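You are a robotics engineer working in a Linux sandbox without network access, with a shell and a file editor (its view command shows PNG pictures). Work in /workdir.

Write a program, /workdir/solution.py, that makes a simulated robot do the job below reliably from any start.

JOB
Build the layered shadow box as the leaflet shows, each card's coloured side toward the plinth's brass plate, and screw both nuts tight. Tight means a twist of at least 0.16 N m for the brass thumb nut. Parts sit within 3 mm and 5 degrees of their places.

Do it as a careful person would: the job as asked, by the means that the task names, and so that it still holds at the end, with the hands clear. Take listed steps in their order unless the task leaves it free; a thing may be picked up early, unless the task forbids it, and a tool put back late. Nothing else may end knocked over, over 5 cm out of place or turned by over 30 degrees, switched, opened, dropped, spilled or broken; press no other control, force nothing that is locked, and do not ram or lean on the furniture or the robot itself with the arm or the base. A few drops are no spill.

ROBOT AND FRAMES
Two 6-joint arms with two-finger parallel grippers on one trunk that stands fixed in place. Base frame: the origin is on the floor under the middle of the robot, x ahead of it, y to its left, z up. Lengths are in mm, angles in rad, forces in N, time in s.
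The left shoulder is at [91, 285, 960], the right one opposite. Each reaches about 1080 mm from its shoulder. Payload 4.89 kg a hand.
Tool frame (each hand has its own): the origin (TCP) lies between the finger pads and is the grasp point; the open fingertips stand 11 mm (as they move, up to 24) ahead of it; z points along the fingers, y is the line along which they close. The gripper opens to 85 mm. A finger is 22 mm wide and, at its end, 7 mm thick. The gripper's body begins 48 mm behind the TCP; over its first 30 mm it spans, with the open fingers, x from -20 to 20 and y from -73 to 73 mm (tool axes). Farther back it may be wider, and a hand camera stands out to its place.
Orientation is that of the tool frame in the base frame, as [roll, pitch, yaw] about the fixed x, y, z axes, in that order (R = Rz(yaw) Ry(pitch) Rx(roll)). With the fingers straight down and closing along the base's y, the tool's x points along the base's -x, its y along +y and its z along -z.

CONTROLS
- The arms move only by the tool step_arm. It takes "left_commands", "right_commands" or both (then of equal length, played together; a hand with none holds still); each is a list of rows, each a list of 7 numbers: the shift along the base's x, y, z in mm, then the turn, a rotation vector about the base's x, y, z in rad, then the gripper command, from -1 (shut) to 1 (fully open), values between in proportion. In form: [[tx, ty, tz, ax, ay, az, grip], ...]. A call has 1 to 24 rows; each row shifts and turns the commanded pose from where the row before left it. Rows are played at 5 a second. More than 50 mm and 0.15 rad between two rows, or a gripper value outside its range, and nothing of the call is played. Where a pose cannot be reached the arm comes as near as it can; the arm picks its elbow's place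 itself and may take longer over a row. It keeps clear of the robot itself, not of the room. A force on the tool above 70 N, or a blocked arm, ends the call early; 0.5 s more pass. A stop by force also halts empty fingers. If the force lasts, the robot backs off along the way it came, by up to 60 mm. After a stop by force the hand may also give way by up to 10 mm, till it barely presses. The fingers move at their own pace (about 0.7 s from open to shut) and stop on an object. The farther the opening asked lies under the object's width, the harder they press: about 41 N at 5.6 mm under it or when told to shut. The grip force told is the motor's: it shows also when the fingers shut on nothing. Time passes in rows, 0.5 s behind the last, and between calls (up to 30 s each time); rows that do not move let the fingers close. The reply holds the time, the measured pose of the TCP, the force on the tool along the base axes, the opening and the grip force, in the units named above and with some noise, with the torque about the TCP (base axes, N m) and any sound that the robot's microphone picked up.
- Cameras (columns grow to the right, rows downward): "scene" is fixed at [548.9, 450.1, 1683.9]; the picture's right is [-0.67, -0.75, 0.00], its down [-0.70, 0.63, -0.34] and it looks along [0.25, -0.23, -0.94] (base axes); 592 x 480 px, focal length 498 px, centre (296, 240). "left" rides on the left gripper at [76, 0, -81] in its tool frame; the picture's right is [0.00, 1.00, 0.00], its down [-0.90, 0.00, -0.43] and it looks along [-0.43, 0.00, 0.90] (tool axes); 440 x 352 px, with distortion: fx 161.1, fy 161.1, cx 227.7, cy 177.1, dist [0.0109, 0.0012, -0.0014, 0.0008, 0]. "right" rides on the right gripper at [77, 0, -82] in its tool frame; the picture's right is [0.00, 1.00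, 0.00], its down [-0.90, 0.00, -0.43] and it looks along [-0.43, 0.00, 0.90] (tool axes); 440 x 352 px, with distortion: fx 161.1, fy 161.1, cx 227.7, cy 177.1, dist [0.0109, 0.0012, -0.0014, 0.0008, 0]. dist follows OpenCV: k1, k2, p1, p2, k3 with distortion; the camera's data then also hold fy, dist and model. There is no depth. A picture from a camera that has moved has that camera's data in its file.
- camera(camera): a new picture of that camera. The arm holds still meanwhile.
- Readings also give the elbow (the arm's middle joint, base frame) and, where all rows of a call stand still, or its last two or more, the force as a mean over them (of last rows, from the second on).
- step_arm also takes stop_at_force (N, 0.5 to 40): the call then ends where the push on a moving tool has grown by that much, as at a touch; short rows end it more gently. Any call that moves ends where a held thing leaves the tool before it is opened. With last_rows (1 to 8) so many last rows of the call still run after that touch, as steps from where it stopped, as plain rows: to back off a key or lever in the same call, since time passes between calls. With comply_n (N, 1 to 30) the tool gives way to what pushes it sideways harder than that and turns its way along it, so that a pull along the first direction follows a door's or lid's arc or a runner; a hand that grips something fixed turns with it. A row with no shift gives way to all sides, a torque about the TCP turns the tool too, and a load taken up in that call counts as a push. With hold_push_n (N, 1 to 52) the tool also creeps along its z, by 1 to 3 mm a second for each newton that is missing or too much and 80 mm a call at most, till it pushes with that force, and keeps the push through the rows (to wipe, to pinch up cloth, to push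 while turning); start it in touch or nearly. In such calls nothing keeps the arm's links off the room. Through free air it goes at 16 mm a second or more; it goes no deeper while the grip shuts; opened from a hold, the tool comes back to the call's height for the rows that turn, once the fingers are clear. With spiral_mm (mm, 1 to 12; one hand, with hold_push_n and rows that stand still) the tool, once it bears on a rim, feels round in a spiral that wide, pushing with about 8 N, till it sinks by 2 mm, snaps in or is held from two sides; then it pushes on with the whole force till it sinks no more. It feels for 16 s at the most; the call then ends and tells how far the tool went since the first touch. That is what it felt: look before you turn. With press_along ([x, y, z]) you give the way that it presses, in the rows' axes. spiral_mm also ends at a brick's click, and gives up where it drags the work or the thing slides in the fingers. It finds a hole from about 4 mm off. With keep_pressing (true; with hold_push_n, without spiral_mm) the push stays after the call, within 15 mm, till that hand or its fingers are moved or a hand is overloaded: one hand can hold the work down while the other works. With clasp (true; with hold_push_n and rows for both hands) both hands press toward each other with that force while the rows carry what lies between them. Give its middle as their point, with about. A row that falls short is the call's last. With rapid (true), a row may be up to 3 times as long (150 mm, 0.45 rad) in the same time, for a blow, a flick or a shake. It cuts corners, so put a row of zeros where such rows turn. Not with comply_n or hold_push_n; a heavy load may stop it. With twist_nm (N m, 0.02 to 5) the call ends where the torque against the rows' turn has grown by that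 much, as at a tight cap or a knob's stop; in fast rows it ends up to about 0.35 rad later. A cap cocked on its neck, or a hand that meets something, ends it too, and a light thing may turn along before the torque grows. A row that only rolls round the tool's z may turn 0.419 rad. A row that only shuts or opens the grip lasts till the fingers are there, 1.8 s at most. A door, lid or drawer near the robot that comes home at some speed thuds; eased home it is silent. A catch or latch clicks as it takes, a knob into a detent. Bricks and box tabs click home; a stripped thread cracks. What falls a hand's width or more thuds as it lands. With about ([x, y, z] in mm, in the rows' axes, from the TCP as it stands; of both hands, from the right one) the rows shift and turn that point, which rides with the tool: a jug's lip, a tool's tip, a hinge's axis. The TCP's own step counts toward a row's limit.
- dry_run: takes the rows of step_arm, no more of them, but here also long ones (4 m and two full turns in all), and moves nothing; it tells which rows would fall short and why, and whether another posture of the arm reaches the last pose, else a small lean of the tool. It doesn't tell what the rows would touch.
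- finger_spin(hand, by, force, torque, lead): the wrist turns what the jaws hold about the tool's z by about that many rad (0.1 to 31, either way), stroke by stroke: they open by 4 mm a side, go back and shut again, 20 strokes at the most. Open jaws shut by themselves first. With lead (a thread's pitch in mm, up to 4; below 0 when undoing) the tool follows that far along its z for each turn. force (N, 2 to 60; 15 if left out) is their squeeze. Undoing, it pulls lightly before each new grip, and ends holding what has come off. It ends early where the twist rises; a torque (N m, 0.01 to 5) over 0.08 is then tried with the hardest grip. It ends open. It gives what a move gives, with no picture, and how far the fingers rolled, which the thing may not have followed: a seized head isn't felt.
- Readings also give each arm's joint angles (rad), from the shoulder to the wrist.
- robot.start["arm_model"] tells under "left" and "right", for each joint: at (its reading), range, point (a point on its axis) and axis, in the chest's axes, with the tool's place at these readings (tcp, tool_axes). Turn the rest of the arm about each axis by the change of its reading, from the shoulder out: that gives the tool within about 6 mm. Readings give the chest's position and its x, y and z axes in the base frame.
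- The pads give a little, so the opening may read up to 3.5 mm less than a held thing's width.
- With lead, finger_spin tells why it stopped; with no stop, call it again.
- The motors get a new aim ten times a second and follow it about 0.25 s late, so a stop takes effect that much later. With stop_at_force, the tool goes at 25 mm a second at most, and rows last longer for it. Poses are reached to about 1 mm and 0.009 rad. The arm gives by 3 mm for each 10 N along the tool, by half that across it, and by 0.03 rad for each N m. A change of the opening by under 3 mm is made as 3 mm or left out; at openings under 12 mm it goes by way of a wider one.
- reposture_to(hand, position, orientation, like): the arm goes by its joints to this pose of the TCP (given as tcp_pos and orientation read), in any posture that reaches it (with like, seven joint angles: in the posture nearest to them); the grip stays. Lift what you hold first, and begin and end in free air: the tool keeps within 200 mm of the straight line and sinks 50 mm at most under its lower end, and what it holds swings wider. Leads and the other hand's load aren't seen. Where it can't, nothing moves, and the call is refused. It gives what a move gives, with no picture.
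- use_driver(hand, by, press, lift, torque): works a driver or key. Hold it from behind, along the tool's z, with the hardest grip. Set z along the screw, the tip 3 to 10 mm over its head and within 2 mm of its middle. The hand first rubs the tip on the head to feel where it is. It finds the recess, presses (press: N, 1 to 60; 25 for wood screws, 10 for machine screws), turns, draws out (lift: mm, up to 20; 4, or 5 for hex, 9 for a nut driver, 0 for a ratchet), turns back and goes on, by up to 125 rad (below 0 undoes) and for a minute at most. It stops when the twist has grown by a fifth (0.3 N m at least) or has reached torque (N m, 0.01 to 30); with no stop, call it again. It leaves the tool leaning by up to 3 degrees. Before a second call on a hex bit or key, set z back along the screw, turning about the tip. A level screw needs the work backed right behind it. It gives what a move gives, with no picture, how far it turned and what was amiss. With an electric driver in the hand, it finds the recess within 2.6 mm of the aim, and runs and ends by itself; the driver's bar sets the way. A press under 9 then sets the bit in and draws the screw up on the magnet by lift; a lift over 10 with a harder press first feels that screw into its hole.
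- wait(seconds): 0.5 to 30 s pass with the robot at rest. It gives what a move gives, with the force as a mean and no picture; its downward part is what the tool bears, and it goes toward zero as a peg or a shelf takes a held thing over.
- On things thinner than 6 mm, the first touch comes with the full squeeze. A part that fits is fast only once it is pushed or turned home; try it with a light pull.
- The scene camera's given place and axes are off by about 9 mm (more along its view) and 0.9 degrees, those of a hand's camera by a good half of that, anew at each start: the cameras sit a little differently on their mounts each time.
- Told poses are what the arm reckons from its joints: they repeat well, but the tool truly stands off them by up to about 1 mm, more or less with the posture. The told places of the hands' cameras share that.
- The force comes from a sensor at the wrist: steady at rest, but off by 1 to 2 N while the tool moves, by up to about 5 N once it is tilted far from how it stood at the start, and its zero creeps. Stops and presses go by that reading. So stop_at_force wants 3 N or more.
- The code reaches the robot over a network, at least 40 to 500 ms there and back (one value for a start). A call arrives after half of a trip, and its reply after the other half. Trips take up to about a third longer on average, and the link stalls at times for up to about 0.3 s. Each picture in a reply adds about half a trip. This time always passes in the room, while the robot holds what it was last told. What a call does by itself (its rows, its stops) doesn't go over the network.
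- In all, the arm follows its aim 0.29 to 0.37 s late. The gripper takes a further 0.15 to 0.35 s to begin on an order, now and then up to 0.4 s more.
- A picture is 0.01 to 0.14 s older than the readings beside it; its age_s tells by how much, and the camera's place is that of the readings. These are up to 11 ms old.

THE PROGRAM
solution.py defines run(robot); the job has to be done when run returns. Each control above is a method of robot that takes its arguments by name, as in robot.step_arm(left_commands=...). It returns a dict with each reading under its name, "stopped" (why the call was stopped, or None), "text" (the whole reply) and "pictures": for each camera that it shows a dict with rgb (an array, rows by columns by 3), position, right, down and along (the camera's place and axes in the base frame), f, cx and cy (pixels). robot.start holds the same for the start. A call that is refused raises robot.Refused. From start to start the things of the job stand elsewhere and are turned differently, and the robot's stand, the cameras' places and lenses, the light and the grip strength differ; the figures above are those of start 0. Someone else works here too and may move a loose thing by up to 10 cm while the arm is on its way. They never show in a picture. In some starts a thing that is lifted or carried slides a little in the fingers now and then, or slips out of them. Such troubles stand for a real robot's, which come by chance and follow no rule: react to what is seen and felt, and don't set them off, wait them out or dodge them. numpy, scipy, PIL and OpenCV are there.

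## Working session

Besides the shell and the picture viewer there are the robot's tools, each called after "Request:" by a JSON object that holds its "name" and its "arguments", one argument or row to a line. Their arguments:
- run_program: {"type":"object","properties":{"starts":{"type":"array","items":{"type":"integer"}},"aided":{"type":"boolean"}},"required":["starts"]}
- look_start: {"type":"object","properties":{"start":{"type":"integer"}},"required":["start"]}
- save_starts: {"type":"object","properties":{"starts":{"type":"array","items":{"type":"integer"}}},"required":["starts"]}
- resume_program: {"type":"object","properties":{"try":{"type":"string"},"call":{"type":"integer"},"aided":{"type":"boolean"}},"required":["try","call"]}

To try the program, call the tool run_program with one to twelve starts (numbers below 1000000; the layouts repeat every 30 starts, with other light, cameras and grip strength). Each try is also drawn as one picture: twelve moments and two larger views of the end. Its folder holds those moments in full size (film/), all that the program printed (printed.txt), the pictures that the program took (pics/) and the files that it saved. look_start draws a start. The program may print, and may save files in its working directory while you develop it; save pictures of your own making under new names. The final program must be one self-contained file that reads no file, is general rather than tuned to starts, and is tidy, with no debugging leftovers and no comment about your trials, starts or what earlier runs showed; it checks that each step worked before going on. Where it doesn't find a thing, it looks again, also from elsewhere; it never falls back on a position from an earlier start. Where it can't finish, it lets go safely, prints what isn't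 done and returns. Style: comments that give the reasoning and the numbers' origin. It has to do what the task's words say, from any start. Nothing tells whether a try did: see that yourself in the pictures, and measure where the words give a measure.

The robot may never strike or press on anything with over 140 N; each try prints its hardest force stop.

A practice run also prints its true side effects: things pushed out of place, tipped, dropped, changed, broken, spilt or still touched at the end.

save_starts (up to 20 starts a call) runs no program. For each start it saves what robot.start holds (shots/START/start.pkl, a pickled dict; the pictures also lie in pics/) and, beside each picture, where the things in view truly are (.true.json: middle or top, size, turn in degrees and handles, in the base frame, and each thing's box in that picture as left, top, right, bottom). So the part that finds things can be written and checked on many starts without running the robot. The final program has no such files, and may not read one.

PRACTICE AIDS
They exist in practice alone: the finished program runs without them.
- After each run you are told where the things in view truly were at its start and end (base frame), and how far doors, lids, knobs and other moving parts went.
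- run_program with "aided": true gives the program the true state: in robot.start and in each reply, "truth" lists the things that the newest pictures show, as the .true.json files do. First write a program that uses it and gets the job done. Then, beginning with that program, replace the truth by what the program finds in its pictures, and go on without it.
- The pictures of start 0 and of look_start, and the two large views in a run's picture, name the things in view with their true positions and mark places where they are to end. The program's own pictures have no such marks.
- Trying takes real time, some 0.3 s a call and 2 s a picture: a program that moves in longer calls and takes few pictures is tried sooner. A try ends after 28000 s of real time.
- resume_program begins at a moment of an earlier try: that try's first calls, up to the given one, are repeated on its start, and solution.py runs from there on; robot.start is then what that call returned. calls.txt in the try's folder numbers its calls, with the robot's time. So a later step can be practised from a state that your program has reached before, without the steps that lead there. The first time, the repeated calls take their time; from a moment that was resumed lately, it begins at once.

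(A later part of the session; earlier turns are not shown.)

```bash
cd /workdir; cat src/c_job.py | sed -n 1,520p
```

```text
# ------------------------------------------------------------------------------- the scene


class World:
    """What is known of the things on the table, and the latest readings."""

    def __init__(self, robot):
        self.robot = robot
        self.readings = robot.start
        self.things = []
        self.built = {}             # parts on the plinth -> their poses in the plinth's frame
        self.fence = Boxes.of()     # the room that a lost part may take up
        self.left, self.right = Arm(self, "left"), Arm(self, "right")

    def all(self, kind):
        return [thing for thing in self.things if thing.kind == kind]

    def one(self, kind):
        return self.all(kind)[0]

    @property
    def room_wall(self):
        return self.one("table").place[1] + ROOM_WALL if self.all("table") else np.inf

    def family(self, thing):
        """The thing with all that is built on it."""
        return [thing, *self.built] if thing.kind == "plinth" else [thing]

    def astray(self, part):
        """Whether a wall, a card or the roof neither stands on the board nor is built in."""
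        return part.kind in SLABS and part not in self.built and (
            tilt_of(part.pose) > 7 or abs(part.place[2] - self.one("board").place[2]) > 5)

    def put(self, thing, pose):
        """Note a thing's pose; what is built on the plinth goes with the plinth."""
        thing.pose = pose
        if thing.kind == "plinth":
            for part, seat in self.built.items():
                part.pose = pose @ seat

    @contextlib.contextmanager
    def supposing(self, poses):
        """Plan for a while as if these things had these poses."""
        real = {thing: thing.pose for thing in self.things}
        for thing, pose in poses.items():
            self.put(thing, pose)
        try:
            yield
        finally:
            for thing, pose in real.items():
                thing.pose = pose

    def obstacles(self, arm, *without, other_at=None):
        """All things but these, and the other arm as it is or as it will be."""
        other = (self.right if arm is self.left else self.left).boxes(other_at)
        return Boxes.join([Boxes(other.frames[0], other.half + 15), self.fence]
                          + [thing.boxes for thing in self.things if thing not in without])


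# ------------------------------------------------------------------------------- grasps

OPEN = {"wall": 38.0, "card": 20.0, "roof": 30.0, "nut": 32.0}
AJAR = {**OPEN, "card": 14.0}                                   # to let go between other parts
WIDE = {"wall": 56.0, "card": 24.0, "roof": 36.0, "nut": 32.0}      # to come from aslant
BAR = 11.0          # the bars round a card's window are 10 to 12 mm wide
LIFT = {"wall": 40.0, "card": 26.0, "roof": 30.0, "nut": 25.0}     # clears pin or holder


class Grasps:
    """One way, or an array of ways, to take a part.

    tool: the tool's pose in the part's frame as the part lies.
    hold: the part's pose in the tool's frame once the pads have squared it up.
    width: how thick the part is there, if it is not taken across its top.
    """

    def __init__(self, part, tool, hold, penalty, width=None):
        self.part, self.tool, self.hold, self.penalty = part, tool, hold, penalty
        self.by_top, self.width = width is None, width or GRIP_WIDTH[part.kind]
        self.opening = (OPEN if self.by_top else WIDE)[part.kind]

    def __getitem__(self, index):
        return Grasps(self.part, self.tool[index], self.hold[index], self.penalty[index],
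                      None if self.by_top else self.width)

    @property
    def pose(self):
        return self.part.pose @ self.tool

    @property
    def clearance(self):
        """Between the open hand and the part itself."""
        return gripper_boxes(self.opening).at(self.tool).gap(WINDOWED.get(self.part.name, self.part.solid), 3.0)

    @property
    def over(self):
        """The tool's pose in the part's frame with the fingers just clear of the part."""
        if not self.by_top:
            return self.tool @ shift(-30 * Z)
        rise = 36 if self.part.kind == "card" else 50
        if self.part.kind == "wall":
            rise = np.maximum(rise, WALL_HEIGHT + 32 - self.tool[..., 2, 3])    # the fingertips are 24 mm ahead
        return self.tool @ self.hold @ shift(0, 0, rise) @ inv(self.hold)


def top_grasps(part, use=None):
    """Grasps across the top of a wall, card or roof, or of a wall that is used as a "handle".

    The pads lie flat on both faces, so the tool may lean within the part's plane. That
    shortens the reach and keeps the forearm off the room's wall. A card also has 4 degrees
    of play in its holder, and tipping it toward the robot adds reach.
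    """
    heading, height, depths, most, offsets, tips = {
        "card": (0, CARD_HEIGHT - 6, (15,), 50, range(-45, 46, 15), (0, -3.5, 3.5)),
        "wall": (90, WALL_HEIGHT - 10, (19,), 30, (0,), (0,)),
        "handle": (90, WALL_HEIGHT - 30, (14, 20, 26, 32), 20, range(-40, 41, 10), (0,)),
        "roof": (0, CREST_TOP - 12, (11,), 20, (0,), (0,))}[use or part.kind]
    side, lean, offset, tip, depth = np.array(list(itertools.product(
        (0, 180), range(-most, most + 1, 10), offsets, tips, depths)), float).T
    tool = (turn(Z, heading + side) @ shift(offset, 0, height) @ turn(Y, lean) @ DOWN
            @ shift(0, 0, depth - fingertip(GRIP_WIDTH[part.kind])))
    return Grasps(part, turn(X, tip) @ tool, inv(tool),
                  0.12 * abs(lean) + 0.1 * abs(offset) + abs(tip))


def nut_grasps(nut, heading, lean=0.0, tip=0.0, aside=0.0, depth=6.5):
    """Grasps across a nut's head.

    The tool leans from the nut's axis about the closing line, and the closing line is tipped
    out of the head's plane, which the squeeze makes good by tipping the nut. The head's
    middle lies `depth` inside the fingertips and `aside` of the pads' middle.
    """
    head = shift(0, 0, NUT_HEAD) @ turn(Z, heading)
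    tool = turn(Y, lean) @ DOWN @ shift(-aside, 0, depth - fingertip(GRIP_WIDTH["nut"]))
    penalty = 0.05 * abs(lean) + 0.2 * abs(tip) + 0.2 * abs(aside) + 0.5 * abs(depth - 6.5)
    return Grasps(nut, head @ turn(X, tip) @ tool, inv(head @ tool), penalty + 0 * heading, GRIP_WIDTH["nut"])


def edge_grasps(part, edge, side, offset, lean, tip=0.0, aside=0.0, depth=16.0):
    """Grasps across a slab's faces at one of its edges, numbered round from the top.

    Where there is little room under the edge, the tool is tipped about it, so that one finger
    slips under it like a shovel. `offset` along the edge and `aside` between the pads are
    shares of the room that there is.
    """
    slab, (width, thickness, height) = SLABS[part.kind]
    edge, side = np.floor(edge), np.floor(side)
    along, out = np.where(edge % 2, height, width) / 2, np.where(edge % 2, width, height) / 2
    rim = (slab @ turn(Y, 90 * edge) @ shift(offset * (along - 8), 0, out)
           @ turn(Y, lean) @ turn(Z, 180 * side) @ DOWN)
    corner, tool = shift(0, np.sign(tip) * thickness / 2, 0), shift(0, 0, depth - fingertip(thickness))
    tipped = corner @ turn(X, -tip) @ inv(corner) @ shift(0, aside * (WIDE[part.kind] - thickness) / 2, 0)
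    penalty = (0.2 * abs(tip) + np.maximum(abs(tip) - 42, 0) + 0.08 * abs(lean) + 2 * abs(aside)
               + 0.6 * (16 - depth) + 5 * (edge > 0))
    return Grasps(part, rim @ tipped @ tool, inv(rim @ tool), penalty, thickness)


def rim_grasps(part):
    """Grasps all round the edges of a slab that is in free air."""
    grasps = edge_grasps(part, *np.array(list(itertools.product(
        range(4), (0, 1), np.linspace(-0.9, 0.9, 7), (-45, -20, 0, 20, 45), [0], [0], (16, 10)))).T)
    return grasps[grasps.clearance > 1]


def bar_grasps(card, bar, face, side, offset, lean, tip, depth):
    """Grasps across a bar round a card's window, from either face, with one finger in the window.

    Bar 0 is the top one, and bars -1 and 1 are those at its sides. The tool may lean along the
    bar and be tipped about it. The pads reach `depth` past the middle of the bar's thickness, and
    farther where only a corner of them gets there.
    """
    bar, face, side = np.floor([bar, face, side])
    middle = (shift(57 * bar, 0, np.where(bar, 55, 94)) @ turn(Y, 90 * bar) @ shift(offset, 0, 0)
              @ turn(X, 90 + 180 * face) @ turn(Z, 180 * side))
    tool = (shift(0, 0, -depth - 0.1 * abs(tip) - 0.06 * abs(lean)) @ turn(Y, lean) @ DOWN
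            @ shift(11 * np.clip(lean / 10, -1, 1), 0, -fingertip(BAR)))
    penalty = 19 - depth + 0.12 * abs(lean) + 0.4 * abs(tip)
    # The squeeze squares a bar this thin up only in part.
    return Grasps(card, middle @ turn(X, tip) @ tool, inv(middle @ turn(X, tip / 2) @ tool), penalty, BAR)


def search(rate, limits, dice, repeats=2):
    """The best (merit, numbers) within these limits. In a tight place the free grasps are few,
    so they are drawn at random, again and again around the best so far."""
    low, high = np.array(limits, float).T
    numbers = dice.uniform(low, high, (4000, len(low)))
    for spread in (0.12, 0.09, 0.06, 0.04, 0.03, 0.02, 0.01, 0.0):
        merit = rate(*numbers.T)
        elite = numbers[np.argsort(-merit)[:25]]
        around = np.repeat(elite, 16, axis=0)
        around += spread * (high - low) * dice.normal(size=around.shape) * (dice.random(around.shape) < 0.7)
        numbers = np.vstack([elite, np.clip(around, low, high - 1e-6)])
    best = merit.max(), elite[0]
    return max(best, search(rate, limits, dice, repeats - 1), key=first) if repeats and -6 < best[0] < 0 else best


# ------------------------------------------------------------------------------- the job

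# How high over its seat a part first meets a rod or a groove, and where it waits to be looked
# at: high enough for a part that has slid by 10 mm in the fingers.
MOUTH = {"wall": ROD_TOP - PLINTH_TOP, "card": WALL_HEIGHT, "roof": 20.0, "nut": 12.0}
HOVER = {kind: height + (9 if kind == "nut" else 16) for kind, height in MOUTH.items()}


def wall_seat(end):
    return shift(end * WALL_X, 0, PLINTH_TOP) @ turn(Z, 90 + 90 * end)


def card_seat(layer):
    return shift(0, GROOVE_PITCH * (3 - layer), PLINTH_TOP)


def nut_seat(end):
    return shift(end * ROD_X, 0, PLINTH_TOP + WALL_HEIGHT + ROOF_THICKNESS)


ROOF_SEAT = shift(0, 0, PLINTH_TOP + WALL_HEIGHT)
NUT_BITE = 6.0          # how high over the roof a nut takes the thread, whose pitch is 1 mm
TWISTS = 0.22, 0.18     # N m: the 0.16 asked for, with a large and a small reserve for the wrist's sensor
PARK = {"left": shift(500, 370, 1080) @ DOWN, "right": shift(480, -250, 1050) @ DOWN}


def both(one, other):
    """Joint merit of two stages: a fault in either outweighs any ease."""
    faults = np.minimum(one, 0) + np.minimum(other, 0)
    return np.where(faults < 0, faults, one + other)


class Job:
    def __init__(self, robot):
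        self.world = World(robot)
        self.arm, self.helper = self.world.left, self.world.right
        self.sight = Sight(self.world)
        self.seats = {}             # parts -> their poses in the plinth's frame
        self.taken_from = {}        # parts -> where they last rested
        self.turns = collections.Counter()      # nuts -> their turns on the rods
        self.baffled = collections.Counter()    # parts -> how often no grasp was found
        self.misses = []            # tool poses at which a grasp has failed
        self.dice = np.random.default_rng(0)

    @property
    def plinth(self):
        return self.world.one("plinth")

    # -- choosing

    def rate(self, stages, opening, *ignored, helper_at=None):
        """Merit of each of several ways for the left hand, given as arrays of tool poses to
        pass. It is below zero for a way that touches something or is out of reach, and the
        lower the worse, so that a search can climb out."""
        spare = np.min([self.arm.spare(poses) for poses in stages], axis=0)
        gap = np.full(len(spare), -30.0)
        fixed = self.world.obstacles(self.arm, *ignored, other_at=helper_at)
        near = np.flatnonzero(spare > -30)
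        for k in range(0, len(near), 200):
            some = near[k:k + 200]
            gap[some] = np.min([self.arm.boxes(poses[some], opening).gap(fixed, 10.0)
                                for poses in stages], axis=0)
        fault = np.minimum(gap - 1.0, 0) + 0.5 * np.minimum(spare, 0)
        ease = 30 + 2 * np.minimum(gap, 3) + 0.5 * gap + 0.35 * np.minimum(spare, 25)
        return np.where(fault < 0, fault, ease)

    def lift(self, grasps):
        """The way that frees the gripped part; one that has fallen may be deep among others."""
        part = grasps.part
        fallen = part.dropped is not None and norm(part.place - self.taken_from[part][:3, 3]) > 10
        if self.world.astray(part) or fallen and part.kind != "nut" and part not in self.world.built:
            across = (part.pose @ SLABS[part.kind][0])[:3, 1]
            return 130 * Z + 40 * across[2] * across * (1, 1, 0)    # and away from what it leans on
        return LIFT[part.kind] * ((grasps.pose @ grasps.hold)[..., :3, 2] if grasps.by_top else Z)

    def rate_taking(self, grasps):
        part, poses = grasps.part, grasps.pose
        merit = self.rate([poses, part.pose @ grasps.over, shift(self.lift(grasps)) @ poses], grasps.opening, part)
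        if part.kind != "nut":      # nothing else may be between the pads, but a rod inside a wall
            jaws = Boxes.of((-11, 11, -grasps.opening / 2, grasps.opening / 2, -20, fingertip(grasps.opening)))
            others = Boxes.join([thing.boxes for thing in self.world.things if thing not in (part, self.plinth)])
            merit = both(merit, jaws.at(poses).gap(others, 0.0))
        merit = np.where(merit > 0, np.maximum(merit - grasps.penalty, 0.01 * merit), merit)
        for miss in self.misses:
            merit[(merit > 0) & (norm((poses - miss) * (40, 40, 40, 1), axis=(1, 2)) < 16)] *= 0.6
        return merit

    def rate_fitting(self, part, holds, seat):
        over = shift(HOVER[part.kind] * Z) @ self.plinth.pose @ seat @ inv(holds)
        helper_at = (PARK["right"] if part.kind == "wall" else self.sight.post)[None]
        merit = self.rate([over], OPEN[part.kind], part, helper_at=helper_at)
        if part.kind != "card":
            return merit
        lowered = shift(0, 0, -self.room_under(over)) @ over
        return both(merit, np.minimum(self.rate([lowered], AJAR["card"], part, helper_at=helper_at), 0))

    def room_under(self, poses):
        """The fingers do not fit between two cards, so they may sink to 3 mm over the walls' tops."""
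        tips = (poses @ shift(fingertip(0) * Z))[..., 2, 3] - 11 * abs(poses[..., 2, 0])
        return tips - (self.plinth.pose @ ROOF_SEAT)[2, 3] - 3

    def choose_top_grasp(self, part, seats):
        """The best (merit, grasp, seat) for moving a wall, card or roof to one of the seats."""
        grasps = top_grasps(part)
        taking = self.rate_taking(grasps)
        options = []
        for seat in seats:
            merit = both(taking, self.rate_fitting(part, grasps.hold, seat))
            options.append((merit.max(), grasps[np.argmax(merit)], seat))
        return max(options, key=first)

    def choose_any_grasp(self, part):
        """The best (merit, grasp) for just picking up a wall, card or roof, however it lies."""
        def best(kind, *limits):
            def rate(*numbers):
                grasps = kind(part, *numbers)
                return both(self.rate_taking(grasps), 2 * (grasps.clearance - 1))

            merit, numbers = search(rate, limits, self.dice)
            return merit, kind(part, *numbers)

        # Tipped by more than 55 degrees, the pads would push the part out.
        options = [best(edge_grasps, (0, 4), (0, 2), (-1, 1), (-50, 50), (-55, 55), (-1, 1), (6, 16))]
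        if part.name in WINDOWED:
            options += [best(bar_grasps, (bar, bar + 1), (0, 2), (0, 2), (-36, 36), (-70, 70), (-20, 20), (0.4, 8))
                        for bar in (-1, 0, 1)]
        return max(options, key=first)

    def choose_nut_grasp(self, nut, rests):
        """The best (merit, grasp, rest) for moving a nut to one of the resting poses."""
        def rate_setting(holds):
            return np.array([self.rate([shift(up * Z) @ rest @ inv(holds) for up in (1, 30)], OPEN["nut"], nut)
                             for rest in rests])

        def rate(*numbers):
            grasps = nut_grasps(nut, *numbers)
            taking, setting = self.rate_taking(grasps), np.full(len(numbers[0]), -100.0)
            some = np.argsort(-taking)[:150]
            setting[some] = rate_setting(grasps.hold[some]).max(0)
            return both(taking, setting)

        merit, numbers = search(rate, ((-20, 380), (-170, 170), (-15, 15), (-6, 6), (2, 7.5)), self.dice)
        grasp = nut_grasps(nut, *numbers)
        return merit, grasp, rests[np.argmax(rate_setting(grasp.hold[None]))]

    # -- taking and setting down

    def park(self, arm):
        arm.travel(PARK[arm.hand])

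    def grip(self, arm, grasp):
        """Grip the part, after a last look at one that has been out of sight for long."""
        part = grasp.part
        arm.travel(part.pose @ grasp.over, grasp.opening)
        if not self.world.astray(part) and not self.sight.confirm(part):
            raise Trouble(f"the {part.name} is not where it was")
        arm.settle(part.pose @ grasp.over, fingertip(grasp.width) * Z)
        self.misses.append(grasp.pose)
        way = between(part.pose @ grasp.over, grasp.pose)[0]
        # A bar gives the pads so little hold that they go on until they touch what it lies on.
        touched = arm.feel(way + 3 * (grasp.width == BAR) * unit(way), 6)
        if touched and between(arm.pose, grasp.pose)[0] @ unit(way) > 2:
            raise Trouble(f"the fingers met something on their way to the {part.name}")
        arm.grip(0.0)
        # A part that the pads have to tip holds them apart until it is lifted.
        tip = norm(between(grasp.tool, inv(grasp.hold))[1])
        if not -2 < arm.opening - grasp.width < 2 + 0.35 * tip:
            raise Trouble(f"the fingers closed to {arm.opening:.1f} mm on the {part.name}")
        self.misses.pop()
        arm.load, arm.hold = part, grasp.hold
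        proper = part.kind == "nut" or grasp.by_top and not self.world.astray(part)
        arm.first_hold = grasp.hold if proper else None

    def take(self, grasp):
        arm, part = self.arm, grasp.part
        self.grip(arm, grasp)
        lift = self.lift(grasp)
        self.taken_from[part], part.dropped = part.pose, None
        if arm.play(arm.rows(lift, step=10.0) + arm.rows(), stop_at_force=25):
            raise Trouble(f"the {part.name} is caught on something")

    def hover(self, seat):
        """Bring the load over its seat, and correct by what the cameras show of both."""
        arm = self.arm

        def goal():
            return shift(HOVER[arm.load.kind] * Z) @ self.plinth.pose @ seat @ inv(arm.hold)

        for look in range(4):
            arm.travel(goal())
            if not self.sight.check_load() and look == 0:
                self.sight.find_again(self.plinth, self.plinth.pose)
                continue
            way, spin = between(arm.pose, goal())
            if norm(way * (1, 1, 0.25)) < 3 and norm(spin) < 1.5:
                arm.settle(goal(), arm.hold[:3, 3])
                return
        raise Trouble(f"the {arm.load.name} does not come to rest over its place")

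    def off_seat(self, part, seat):
        """The way from the seat to the part."""
        return part.place - (self.plinth.pose @ seat)[:3, 3]

    def lower(self, seat, height, force, speed=25.0):
        """Lower the load to this height over its seat, or until it touches.

        The joints' play lets the tool stray by 2 mm as it starts to sink. So it is steered
        back between short steps, down to where the load meets its rod or its grooves.
        """
        arm, load = self.arm, self.arm.load
        for _ in range(6):
            off = self.off_seat(load, seat)
            if off[2] > MOUTH[load.kind] + 1 and arm.feel(-off * (1, 1, 0) - 4 * Z, force, speed):
                return
        arm.feel((height - self.off_seat(load, seat)[2]) * Z, force, speed)

    def thread(self, seat, height, enough, force, speed):
        """Lower the load down its rod to this height over its seat. If it stops short of
        `enough`, press lightly and circle until its hole finds the rod."""
        arm, load = self.arm, self.arm.load
        for _ in range(4):
            self.lower(seat, height, force, speed)
            if self.off_seat(load, seat)[2] < enough:
                # The circling may have dragged the plinth along.
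                self.world.put(self.plinth, shift(self.off_seat(load, seat) * (1, 1, 0)) @ self.plinth.pose)
                return
            arm.play(arm.rows() * 3, hold_push_n=6, spiral_mm=4 if load.kind == "wall" else 3,
                     press_along=[0, 0, -1])
        raise Trouble(f"the {load.name} does not go onto its rod")

    def thread_roof(self, seat):
        """Lower the roof down both rods. Pressed on a rod's tip it would swing round in the pads,
        so it only taps, in rings whose spacing is about the holes' play of 1.25 mm."""
        arm, roof = self.arm, self.arm.load
        taps = [(0, 0)] + [(1.35 * ring, 60 * k / ring) for ring in (1, 2) for k in range(6 * ring)]
        for yaw, (radius, heading) in [*zip([0] * 19, taps), *itertools.product((0.8, -0.8), taps[:7])]:
            aim = seat @ turn(Z, heading) @ shift(radius * X) @ turn(Z, yaw - heading)
            # Not quite down: landing flat on both walls gives a hard knock.
            height = min(self.off_seat(roof, seat)[2] + 9, HOVER["roof"])
            arm.follow([shift(height * Z) @ self.plinth.pose @ aim @ inv(arm.hold)], step=5.0)
            self.lower(aim, 3.0, 3, 4.0)
            if self.off_seat(roof, seat)[2] < 13:
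                self.world.put(self.plinth, self.plinth.pose @ aim @ inv(seat))
                return
        raise Trouble("the roof does not go onto its rods")

    def back_off(self, distance=35.0):
        """Draw the hand away: straight up, or by the way that leaves more room."""
        arm, pose = self.arm, self.arm.pose
        behind, home = -pose[:3, 2], unit((Posture(1, pose[None]).shoulder - pose[:3, 3]) * (1, 1, 0))
        ways = distance * unit(np.array([Z] if arm.load else [Z, Z + behind, behind, Z + 0.4 * home]))
        fixed = self.world.obstacles(arm, arm.load)
        merit = []
        for way in ways:
            poses = sweep(pose, shift(way) @ pose, 5.0)[1:]
            room = np.minimum(arm.boxes(poses).gap(fixed, 3.0), arm.spare(poses) + 3)
            merit.append(room.mean() - 0.1 * len(merit))
        arm.follow([shift(ways[np.argmax(merit)]) @ pose], step=15.0)

    def press_home(self, part):
        """Push the part down with the shut fingertips, and feel whether it is in its seat.
        A wall is pushed beside its rod. No part is let go more than 20 mm over its seat."""
        arm, grasps, seat = self.arm, top_grasps(part), self.seats[part]
        self.world.built[part], part.pose = seat, self.plinth.pose @ seat
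        top = carry(part.pose, {"wall": (-3, 22, WALL_HEIGHT), "card": (0, 0, CARD_HEIGHT),
                                "roof": (0, 0, CREST_TOP)}[part.kind])
        poses = np.array([frame(top, pose[:3, 2], pose[:3, 0]) for pose in grasps.pose])
        corners = shift(11 * np.sign(poses[:, 2, 0].round(1)), 0, -fingertip(0))    # the lower one touches
        poses = poses @ corners
        best = np.argmax(self.rate([shift(up * Z) @ poses for up in (8, 28)], 12.0, part) - 3 * grasps.penalty)
        arm.travel(shift(28 * Z) @ poses[best], 0.0)
        arm.feel(-34 * Z, 7, speed=8.0)
        height = (arm.pose @ inv(corners[best]))[2, 3] - top[2]
        if abs(height) > 2.5:
            del self.world.built[part]
            part.pose = shift(max(height, 0) * Z) @ part.pose
        self.back_off()
        return part in self.world.built

    # -- mishaps

    def attempt(self, step, part):
        """Do a step with a part until it works; after a mishap get clear and find the part again."""
        guesses = None
        for _ in range(10):
            try:
                if guesses is not None:
                    self.recover(part, guesses)
                    guesses = None
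                return step(part)
            except Slipped as trouble:
                print(f"Looking for it, because {trouble}.")
                guesses = self.landings(part)
            except Trouble as trouble:
                print(f"Trying again, because {trouble}.")
                guesses = [part.pose] if guesses is None else guesses
        raise GiveUp(f"ten attempts with the {part.name} have failed")

    def landings(self, part):
        """Where a part may be that has just slipped: back where it was, or in its seat. Of the
        parts that fall from elsewhere, only a nut stays about as it comes down."""
        seats = [self.plinth.pose @ self.seats[part]] if part in self.seats else []
        near = [pose for pose in [self.taken_from[part], *seats] if norm((pose[:3, 3] - part.place)[:2]) < 15
                and part.place[2] - pose[2, 3] < HOVER[part.kind] + 20]
        part.pose = part.dropped = shift((self.world.one("board").place[2] - part.place[2]) * Z) @ part.pose
        return near or [part.pose] * (part.kind == "nut")

    def at_seat(self, part):
        return (part in self.seats and tilt_of(part.pose) < 7
                and norm(self.off_seat(part, self.seats[part]) * (1, 1, 0.2)) < 4)

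    def recover(self, part, guesses):
        arm, world = self.arm, self.world
        if arm.load or self.helper.load:
            self.back_off(15.0)
            return
        arm.grip(max(arm.opening, AJAR[part.kind]))
        self.back_off()
        if part in world.built:
            self.sight.find_again(self.plinth, self.plinth.pose)
            return
        part.pose = guesses[-1] if guesses else part.pose
```

```bash
cd /workdir; sed -n 520,980p src/c_job.py
```

```text
        part.pose = guesses[-1] if guesses else part.pose
        if not (self.at_seat(part) and part.kind != "nut"
                and np.isfinite(self.sight.height_over_seat(part, self.seats[part]))):
            world.built.pop(part, None)
            self.park(self.helper)
            self.sight.find_again(part, *guesses)
        if self.at_seat(part) and part.kind != "nut":
            self.press_home(part)

    # -- changing the hold

    def meeting(self, giver, taker, grasps, least):
        """The giver's pose and one of these grasps for passing the load over the front of the
        board, with the hands at least so far apart, or None if there is no room for that."""
        world, dice, part = self.world, self.dice, giver.load
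        fingers = gripper_boxes(grasps.opening)
        apart = np.flatnonzero(fingers.at(grasps.tool).gap(fingers.at(inv(giver.hold)), 60.0) > least)
        if not len(apart):
            return None
        grasps = grasps[dice.choice(apart, 20000)]
        poses = world.one("board").pose @ shift(dice.uniform((-140, -190, 170), (-60, 0, 290), (20000, 3)))
        poses[:, :3, :3] = Rotation.from_quat(dice.normal(size=(20000, 4))).as_matrix()
        poses = poses @ shift(-part.middle)
        giving = poses @ inv(giver.hold)
        stages = {giver: (giving, giving @ shift(-40 * Z)), taker: (poses @ grasps.tool, poses @ grasps.over)}
        merit = np.min([arm.spare(stage) for arm in stages for stage in stages[arm]], axis=0)
        merit = np.where(merit > 8, merit.clip(0, 30) - grasps.penalty
                         - 8 * sum(stages[arm][0][:, 2, 2] for arm in stages), -np.inf)
        best = np.argsort(-merit)[:300]
        things = self.sight.blinds(part)
        taking = [taker.boxes(stage[best], grasps.opening) for stage in stages[taker]]
        free = (np.isfinite(merit[best]) & np.all([boxes.gap(things) > 20 for boxes in taking], axis=0)
                & (giver.laden(giving[best], grasps.opening).gap(world.obstacles(giver, part)) > 25)
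                & (taking[0].gap(giver.boxes(giving[best]), 60.0) > least - 1))
        if not free.any():
            return None
        choice = dice.choice(best[free][:3])
        return giving[choice], grasps[choice]

    def hand_over(self, giver, taker, wanted):
        """Pass the load to the other hand, by one of the wanted grasps or else by any."""
        part = giver.load
        self.park(taker)
        # The robot keeps its hands about 40 mm apart; their boxes' corners may be nearer.
        plans = (self.meeting(giver, taker, grasps, least)
                 for least in (45, 40, 35, 29) for grasps in (wanted, rim_grasps(part)))
        plan = next(filter(None, plans), None)
        if plan is None:
            raise Trouble(f"there is no room to pass the {part.name} from hand to hand")
        giving, grasp = plan
        giver.travel(giving)
        try:
            self.grip(taker, grasp)
        except Trouble:
            taker.grip(grasp.opening)
            taker.follow([part.pose @ grasp.over], step=15.0)
            raise
        giver.release(grasp.opening)
        giver.follow([giver.pose @ shift(-40 * Z)], step=15.0)

    def show(self, part):
        """Hold the part's front toward the right arm, and let its camera measure the hold."""
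        arm = self.arm
        self.park(self.helper)
        yaw, height = np.array(list(itertools.product(range(0, 360, 20), (290, 330)))).T
        poses = self.world.one("board").pose @ shift(-100, -40, height) @ turn(Z, yaw) @ DOWN
        free = (arm.laden(poses, arm.opening).gap(self.world.obstacles(arm, part)) > 12) & (arm.spare(poses) > 8)
        facing = (poses @ arm.hold @ SLABS[part.kind][0])[:, :3, 1] @ (0.6, 0.8, 0)
        arm.travel(poses[np.argmax(3 * free + facing - height / 400)])
        self.sight.measure_hold()
        self.park(self.helper)

    def fitting_grasps(self, part):
        grasps = top_grasps(part)
        return grasps[self.rate_fitting(part, grasps.hold, self.seats[part]) > 0]

    def helping_grasps(self, part):
        """Grasps for the right hand that leave room for the left one at the part's top."""
        grasps = rim_grasps(part)
        fingers = gripper_boxes(grasps.opening)
        left = fingers.at(self.fitting_grasps(part).tool)
        return grasps[np.array([left.gap(fingers.at(tool), 60.0).max() > 50 for tool in grasps.tool])]

    def regrasp(self, part):
        """Measure a makeshift hold. If the part cannot be fitted by it, the right hand takes the
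        part, and the left one takes it back by its top."""
        arm, helper = self.arm, self.helper
        for _ in range(5):
            if helper.load:
                self.hand_over(helper, arm, self.fitting_grasps(part))
            self.show(part)
            # The pads lie flat on the part's faces, which tells more than the pictures do.
            tool, top = inv(arm.hold), top_grasps(part).tool[0]
            flat = 1 - abs(top[:3, 1].round())
            hold = inv(frame(*(flat * tool[:3, k] for k in (3, 2, 0))))
            lower = ((top - tool) @ shift(fingertip(0) * Z))[2, 3]
            if (max(map(norm, between(hold, arm.hold))) < 8 and tilt_of(tool) > 120 and lower < 16
                    and self.rate_fitting(part, hold[None], self.seats[part])[0] > 0):
                arm.hold = arm.first_hold = hold
                return
            self.hand_over(arm, helper, self.helping_grasps(part))
        raise Trouble(f"the {part.name} is still not held by its top")

    # -- walls, cards and roof

    def fit(self, part):
        """Take a wall, a card or the roof to its seat."""
        arm = self.arm
        if part in self.world.built:        # it has slipped right into its seat
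            return
        if not (arm.load or self.helper.load):
            seats = [self.seats[part]] + [self.seats[part] @ turn(Z, 180)] * (part.kind == "roof")
            merit, grasp, self.seats[part] = self.choose_top_grasp(part, seats)
            if merit < 0:
                self.park(self.helper)
                merit, grasp = self.choose_any_grasp(part)
            # The hand's boxes have up to 6 mm of air, which is used once new looks show no other way.
            if merit < -min(1 + 2.5 * self.baffled[part], 6):
                self.baffled[part] += 1
                self.sight.find_again(part)     # something else may have passed for it
                raise Trouble(f"the fingers cannot get at the {part.name}")
            self.take(grasp)
        if not arm.load or arm.first_hold is None:
            self.regrasp(part)
        seat = self.seats[part]
        self.hover(seat)
        if part.kind == "wall":
            # One that stops lower than 20 mm has slid in the fingers or stands on its dowels,
            # and drops home when it is let go.
            self.thread(seat, 1.0, 20.0, 8, 25.0)
        elif part.kind == "roof":
            self.thread_roof(seat)
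        else:
            self.lower_card(seat)
        arm.release(AJAR[part.kind])
        part.pose = self.plinth.pose @ seat
        self.back_off()
        # Close to the camera, things look up to 2 mm higher than they are.
        if self.sight.height_over_seat(part, seat) > 2 and not self.press_home(part):
            raise Trouble(f"the {part.name} does not sit in its place")

    def lower_card(self, seat):
        """Lower the card as far as the fingers may go; it slides the last bit down its grooves."""
        arm, over = self.arm, self.arm.pose
        room = self.room_under(over)
        self.lower(seat, self.off_seat(arm.load, seat)[2] - room, 6)
        if over[2, 3] - arm.pose[2, 3] < room - 1.5:
            arm.follow([over], step=10.0)
            raise Trouble(f"the {arm.load.name} does not go into its grooves")

    # -- the plinth

    def within_reach(self, pose, reserve):
        """Whether all that is left can be fitted to a plinth in this pose, with this reserve."""
        parts = [part for part in self.seats if part not in self.world.built and part.kind != "nut"
                 and self.rate_taking(top_grasps(part)).max() > 0]
        with self.world.supposing({self.plinth: shift(reserve * X) @ pose}):
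            return all(self.choose_top_grasp(part, [self.seats[part]])[0] > 0 for part in parts)

    def better_plinth_pose(self):
        """Where the plinth should stand, or None if it stands well enough.

        It has to face roughly toward or away from the robot, for the right hand to see the
        cards go in, and the grooves at its back must be within reach.
        """
        board = self.world.one("board").pose
        now = inv(board) @ self.plinth.pose
        askew = (yaw_of(now) + 90 + 180) % 360 - 180
        if min(abs(askew), 180 - abs(askew)) < 25 and self.within_reach(self.plinth.pose, 3):
            return None
        for x in np.arange(min(now[0, 3], 80), -40, -5):
            pose = board @ shift(x, 0, 0) @ turn(Z, -90 if abs(askew) < 120 else 90)
            if self.within_reach(pose, 14):     # a dragged plinth lags and springs back by up to 10 mm
                return pose
        raise GiveUp("there is no place for the plinth within reach")

    def plinth_way(self, goal):
        """Plinth poses to the goal: slide to where there is most room, turn, slide on."""
        start, world = self.plinth.pose, self.world
        fixed = Boxes.join([thing.boxes for thing in world.things if thing not in world.built
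                            and thing.kind in ("holder", "pin", "card", "wall", "leaflet")])
        ways = []
        for x, y in itertools.product(range(-36, 25, 6), (-6, 0, 6)):
            arrive, leave = start.copy(), shift(x, y, 0) @ goal
            arrive[:3, 3] = leave[:3, 3]
            stops = [start, arrive, leave, goal] if norm(between(start, goal)[1]) > 10 else [start, goal]
            way = np.concatenate([sweep(a, b, 25.0)[1:] for a, b in zip(stops, stops[1:])])
            boxes = SOLIDS["plinth"].at(way)
            # Nudging the loose roof does no harm, as it is looked for again before it is taken.
            room = boxes.gap(fixed, 6.0).min() + 0.3 * boxes.gap(world.one("roof").boxes, 4.0).min()
            ways.append((room - 0.01 * np.hypot(x, y), way))
        return max(ways, key=first)[1]

    def drag_plinth(self, wall):
        """Slide the plinth to a better place; the wall on its rod and pegs is the handle.

        The plinth clings to the board and would rather tip than slide. So the wall is gripped
        low down and at its far end, which the hand then holds down.
        """
        arm = self.arm
        for _ in range(6):
            goal = self.better_plinth_pose()
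            if goal is None:
                return
            way = self.plinth_way(goal) @ self.world.built[wall]
            grasps = top_grasps(wall, "handle")
            grasps = grasps[grasps.clearance > 2]
            reach = np.min([arm.spare(pose @ grasps.tool) for pose in way], axis=0)
            merit = both(self.rate_taking(grasps), np.minimum(reach, 25))
            if merit.max() < 0:
                break
            leverage = (way[-1] @ grasps.tool)[:, :3, 3] @ (X - Z)
            self.grip(arm, grasps[np.argmax(np.where(merit > 0, merit + leverage, -np.inf))])
            poses = [arm.pose, *(way @ inv(arm.hold))]
            rows = [row for a, b in zip(poses, poses[1:]) for row in arm.rows(*between(a, b), 6.0, 3.0)]
            arm.play(rows + arm.rows() * 2, stop_at_force=30)
            dragged = arm.pose @ arm.hold @ inv(self.world.built[wall])
            self.world.put(self.plinth, shift(*dragged[:2, 3], goal[2, 3]) @ turn(Z, yaw_of(dragged)))
            arm.release(OPEN["wall"])
            self.back_off(75.0)
            self.sight.find_again(self.plinth, self.plinth.pose)
        if self.better_plinth_pose() is not None:
            raise GiveUp("the plinth cannot be brought within reach")

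    # -- the nuts

    def spin_grasp(self, nut):
        """The best (merit, grasp) along the nut's axis, as turning it needs."""
        grasps = nut_grasps(nut, np.arange(0.0, 360, 10))
        merit = self.rate_taking(grasps) - Posture(1, grasps.pose).roll / 90
        return merit.max(), grasps[np.argmax(merit)]

    def free_spot(self, nut):
        """An open place on the board from which the nut is easy to take."""
        board = self.world.one("board")
        grid = np.array([(x, y) for x in range(-140, 1, 20) for y in range(-220, 221, 20)])
        spots = np.array([board.pose @ shift(x, y, 0) for x, y in grid])
        fixed = self.world.obstacles(self.arm, nut, board, self.world.one("table"))
        room = Boxes.of((-12, 12, -12, 12, 0, 120)).at(spots).gap(fixed, 70.0)
        reach = self.arm.spare(shift(30 * Z) @ spots @ DOWN)
        merit = room + 2 * np.minimum(room, 35) + np.minimum(reach, 40) - 0.1 * norm(grid - (-110, 0), axis=1)
        return spots[np.argmax(merit)]

    def plan_staging(self, nut):
        """The best (merit, grasp, rest) for moving a nut to the open, upright if possible.

        If the fingers can only get at its underside, it is first laid on its side, with its
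        top toward the robot or sideways, so that the next grasp can stand it up. Where there
        is no room for that either, it is moved as it lies.
        """
        spot, spins = self.free_spot(nut), turn(Z, np.arange(0, 360, 20))
        choices = [spins[::3]]
        if tilt_of(nut.pose) > 60:
            # The pads stand out past a nut on its side, so it is let go 3 mm over the board.
            choices += [shift(15 * Z) @ turn(Z, heading) @ turn(Y, -90) @ spins @ shift(-NUT_HEAD * Z)
                        for heading in (0, 80, -80)]
        if tilt_of(nut.pose) > 8 and norm(nut.place - spot[:3, 3]) > 40:
            lying = shift(-nut.place) @ nut.pose
            choices.append(spins[::3] @ shift(-carry(lying, OUTLINES["nut"].point)[:, 2].min() * Z) @ lying)
        for stances in choices:
            plan = self.choose_nut_grasp(nut, spot @ stances)
            if plan[0] > 0:
                break
        return plan

    def rake(self, nut):
        """Draw a nut 45 mm toward the open with one finger of the wide open hand, which reaches
        farther than a grasp does."""
        arm, homeward = self.arm, unit(self.free_spot(nut)[:3, 3] - nut.place)

        def stages(side, *numbers):
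            aside = np.sign(side) * (85 - OPEN["nut"]) / 2
            hook = nut_grasps(nut, *numbers).pose @ shift(0, aside, fingertip(OPEN["nut"]) - fingertip(85))
            pull = unit((hook @ shift(0, aside, 0) - hook)[..., :3, 3] * (1, 1, 0))
            return [shift(30 * Z) @ hook, hook, shift(45 * pull) @ hook], pull @ homeward

        def rate(*numbers):
            poses, gain = stages(*numbers)
            return both(self.rate(poses, 85.0, nut), 30 * (gain - 0.5))

        merit, numbers = search(rate, ((-1, 1), (-20, 380), (-80, 80), (-20, 20), (-6, 6), (1.5, 7.5)), self.dice)
        if merit < -4:      # the hand's boxes have about that much air in their corners
            raise GiveUp("a nut lies where the fingers cannot get at it")
        over, hook, end = stages(*numbers)[0]
        arm.travel(over, 85.0)
        arm.settle(over)
        arm.feel(between(arm.pose, hook)[0], 4, speed=10.0)
        arm.feel(between(hook, end)[0], 6, speed=15.0)
        guess = shift(between(hook, arm.pose)[0] * (1, 1, 0)) @ nut.pose
        self.back_off()
        self.sight.find_again(nut, guess)

    def stage_nut(self, nut, grasp, rest):
        """Move a nut that lies askew or in a tight place to the open."""
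        arm = self.arm
        try:
            self.take(grasp)
            arm.travel(shift(25 * Z) @ rest @ inv(grasp.hold))
        finally:
            if arm.load:        # even if it has not got there: this hold is no good for anything else
                arm.feel(min(rest[2, 3] + 1 - nut.place[2], 0) * Z, 4, speed=15.0)
                arm.release(OPEN["nut"] + 4)
        nut.pose = rest
        self.back_off()
        self.sight.find_again(nut, rest)

    def rescue_nut(self, nut):
        """Fetch a nut that can be taken now but that the finished box would shut in.
        A grasp with a few mm of room all round has a merit of about 80."""
        finished = {part: self.plinth.pose @ seat for part, seat in self.seats.items() if part.kind != "nut"}
        with self.world.supposing(finished):
            later = self.plan_staging(nut)[0]
        if later < 80:
            merit, grasp, rest = self.plan_staging(nut)
            if merit > max(later + 4, 70):
                self.stage_nut(nut, grasp, rest)

    def rescue_nuts(self):
        for nut in self.world.all("nut"):
            try:
                self.attempt(self.rescue_nut, nut)
            except GiveUp:
                if self.arm.load:
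                    raise
                self.world.things.remove(nut)       # it is looked for again when less is in the way

    def spin(self, nut, direction):
        """Turn the nut on its rod of pitch 1 until the robot tells why it stopped, and return
        that. One call makes about three turns."""
        for _ in range(5):
            # Turns past the thread's end mean that the pads slip on the knurl, so less is asked.
            twist = float(np.interp(self.turns[nut] - NUT_BITE, (1, 7), TWISTS))
            options = {"force": 15, "torque": twist} if direction > 0 else {"force": 30}
            reply = self.world.robot.finger_spin(hand="left", by=31 * direction, lead=direction, **options)
            self.turns[nut] += direction * abs(reply["fingers rolled"]) / (2 * np.pi)
            stopped = self.arm.take(reply)
            if stopped:
                break
        return str(stopped)

    def put_on_rod(self, nut):
        arm = self.arm
        if arm.load is None:
            for _ in range(6):
                merit, grasp = self.spin_grasp(nut)
                if merit > 35 and tilt_of(nut.pose) < 8:        # 35 leaves about 2 mm of room
                    break
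                merit, grasp, rest = self.plan_staging(nut)
                if merit < 0:
                    self.rake(nut)
                else:
                    self.stage_nut(nut, grasp, rest)
            else:
                raise Trouble("the nut does not come to stand upright")
            self.take(grasp)
        # The nut is round, so the tool may come to the rod with any roll.
        seat = inv(self.plinth.pose) @ shift((self.plinth.pose @ self.seats[nut])[:3, 3])
        self.seats[nut] = seat @ inv(frame(np.zeros(3), Z, (inv(arm.hold) @ inv(DOWN))[:3, 0]))
        self.hover(self.seats[nut])
        self.thread(self.seats[nut], 3.5, NUT_BITE + 2.5, 3, 6.0)
        self.turns[nut] = 0.0

    def fit_nut(self, nut):
        arm = self.arm
        if arm.load is None and self.at_seat(nut):      # an earlier attempt has left it on its rod
            nut.pose = shift(max(NUT_BITE - self.turns[nut], 0) * Z) @ self.plinth.pose @ self.seats[nut]
            self.grip(arm, self.spin_grasp(nut)[1])
        else:
            self.put_on_rod(nut)
        arm.load = None
        stopped = self.spin(nut, 1)
        arm.asked = OPEN["nut"]
        if "torque asked for" not in stopped or arm.opening < GRIP_WIDTH["nut"]:
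            raise Trouble("the nut has not come tight")
        if self.turns[nut] < NUT_BITE - 1.5:
            self.spin(nut, -1)
            arm.grip(0.0)
            arm.load = nut
            raise Trouble("the nut jammed before it was down")
        self.world.built[nut], nut.pose = self.seats[nut], self.plinth.pose @ self.seats[nut]
        self.back_off()

    # -- all of it

    def build(self):
        world, sight = self.world, self.sight
        self.park(self.helper)
        sight.survey()
        shoulder = Posture(1, DOWN[None]).shoulder
        ends = sorted((1, -1), key=lambda e: norm((self.plinth.pose @ wall_seat(e))[:3, 3] - shoulder))
        walls = sorted(world.all("wall"), key=lambda wall: wall.place[0])
        cards = sorted(world.all("card"), key=lambda card: LAYERS.index(card.name))
        self.seats = {**{wall: wall_seat(end) for wall, end in zip(walls, ends)},
                      **{card: card_seat(layer) for layer, card in enumerate(cards)},
                      world.one("roof"): ROOF_SEAT}
        self.rescue_nuts()
        self.attempt(self.fit, walls[0])
        self.attempt(self.drag_plinth, walls[0])
        self.attempt(self.fit, walls[1])
        sight.calibrate_right([sight.watch()])
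        for card in cards:
            self.attempt(self.fit, card)
        self.park(self.helper)
        sight.find_nuts([], 12)
        self.rescue_nuts()
        self.attempt(self.fit, world.one("roof"))
        self.park(self.helper)
        sight.find_nuts([], 12)
        for nut, end in zip(world.all("nut"), ends):
            self.seats[nut] = nut_seat(end)
            self.attempt(self.fit_nut, nut)
        if len(world.all("nut")) < 2:
            raise GiveUp("a nut is nowhere to be seen")

    def bring_back(self, arm):
        """Bring the load over where it came from, or else low over a free place on the board."""
        part, back = arm.load, self.taken_from[arm.load]
        if arm.first_hold is not None and tilt_of(back) < 7:
            goal = shift(LIFT[part.kind] * Z) @ back @ inv(arm.hold)
        else:
            x, y, yaw = np.array(list(itertools.product(
                range(-130, 1, 30), range(-200, 201, 40), range(0, 360, 30)))).T
            height = 20 + max(carry(arm.hold, OUTLINES[part.name].point)[:, 2].max(), fingertip(0))
            poses = self.world.one("board").pose @ shift(x, y, height) @ turn(Z, yaw) @ DOWN
            room = arm.laden(poses, OPEN[part.kind]).gap(self.world.obstacles(arm, part, self.world.one("board")))
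            goal = poses[np.argmax(np.minimum(room, arm.spare(poses)))]
        arm.travel(goal)

    def withdraw(self):
        """Set down what a hand still holds, and take both hands clear of the work."""
        for arm in sorted((self.helper, self.arm), key=lambda arm: arm.load is not None):
            with contextlib.suppress(Trouble):
                if arm.load:
                    self.bring_back(arm)
            with contextlib.suppress(Trouble):
                if arm.load:
                    arm.feel(-300 * Z, 4)
                    arm.release(OPEN[arm.load.kind])
                    arm.follow([arm.pose @ shift(-30 * Z)], step=15.0)
            with contextlib.suppress(Trouble):
                self.park(arm)


def run(robot):
    job = Job(robot)
    try:
        job.build()
    except Exception as reason:     # whatever has gone wrong, the hands have to let go safely
        left = collections.Counter(("wall", "wall", *LAYERS, "roof", "nut", "nut"))
        left.subtract(part.name for part in job.world.built)
        print(f"Stopped, because {reason}. Not fitted: {', '.join(left.elements())}.")
    else:
        print("The shadow box is built and both nuts are tight.")
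    job.withdraw()
```

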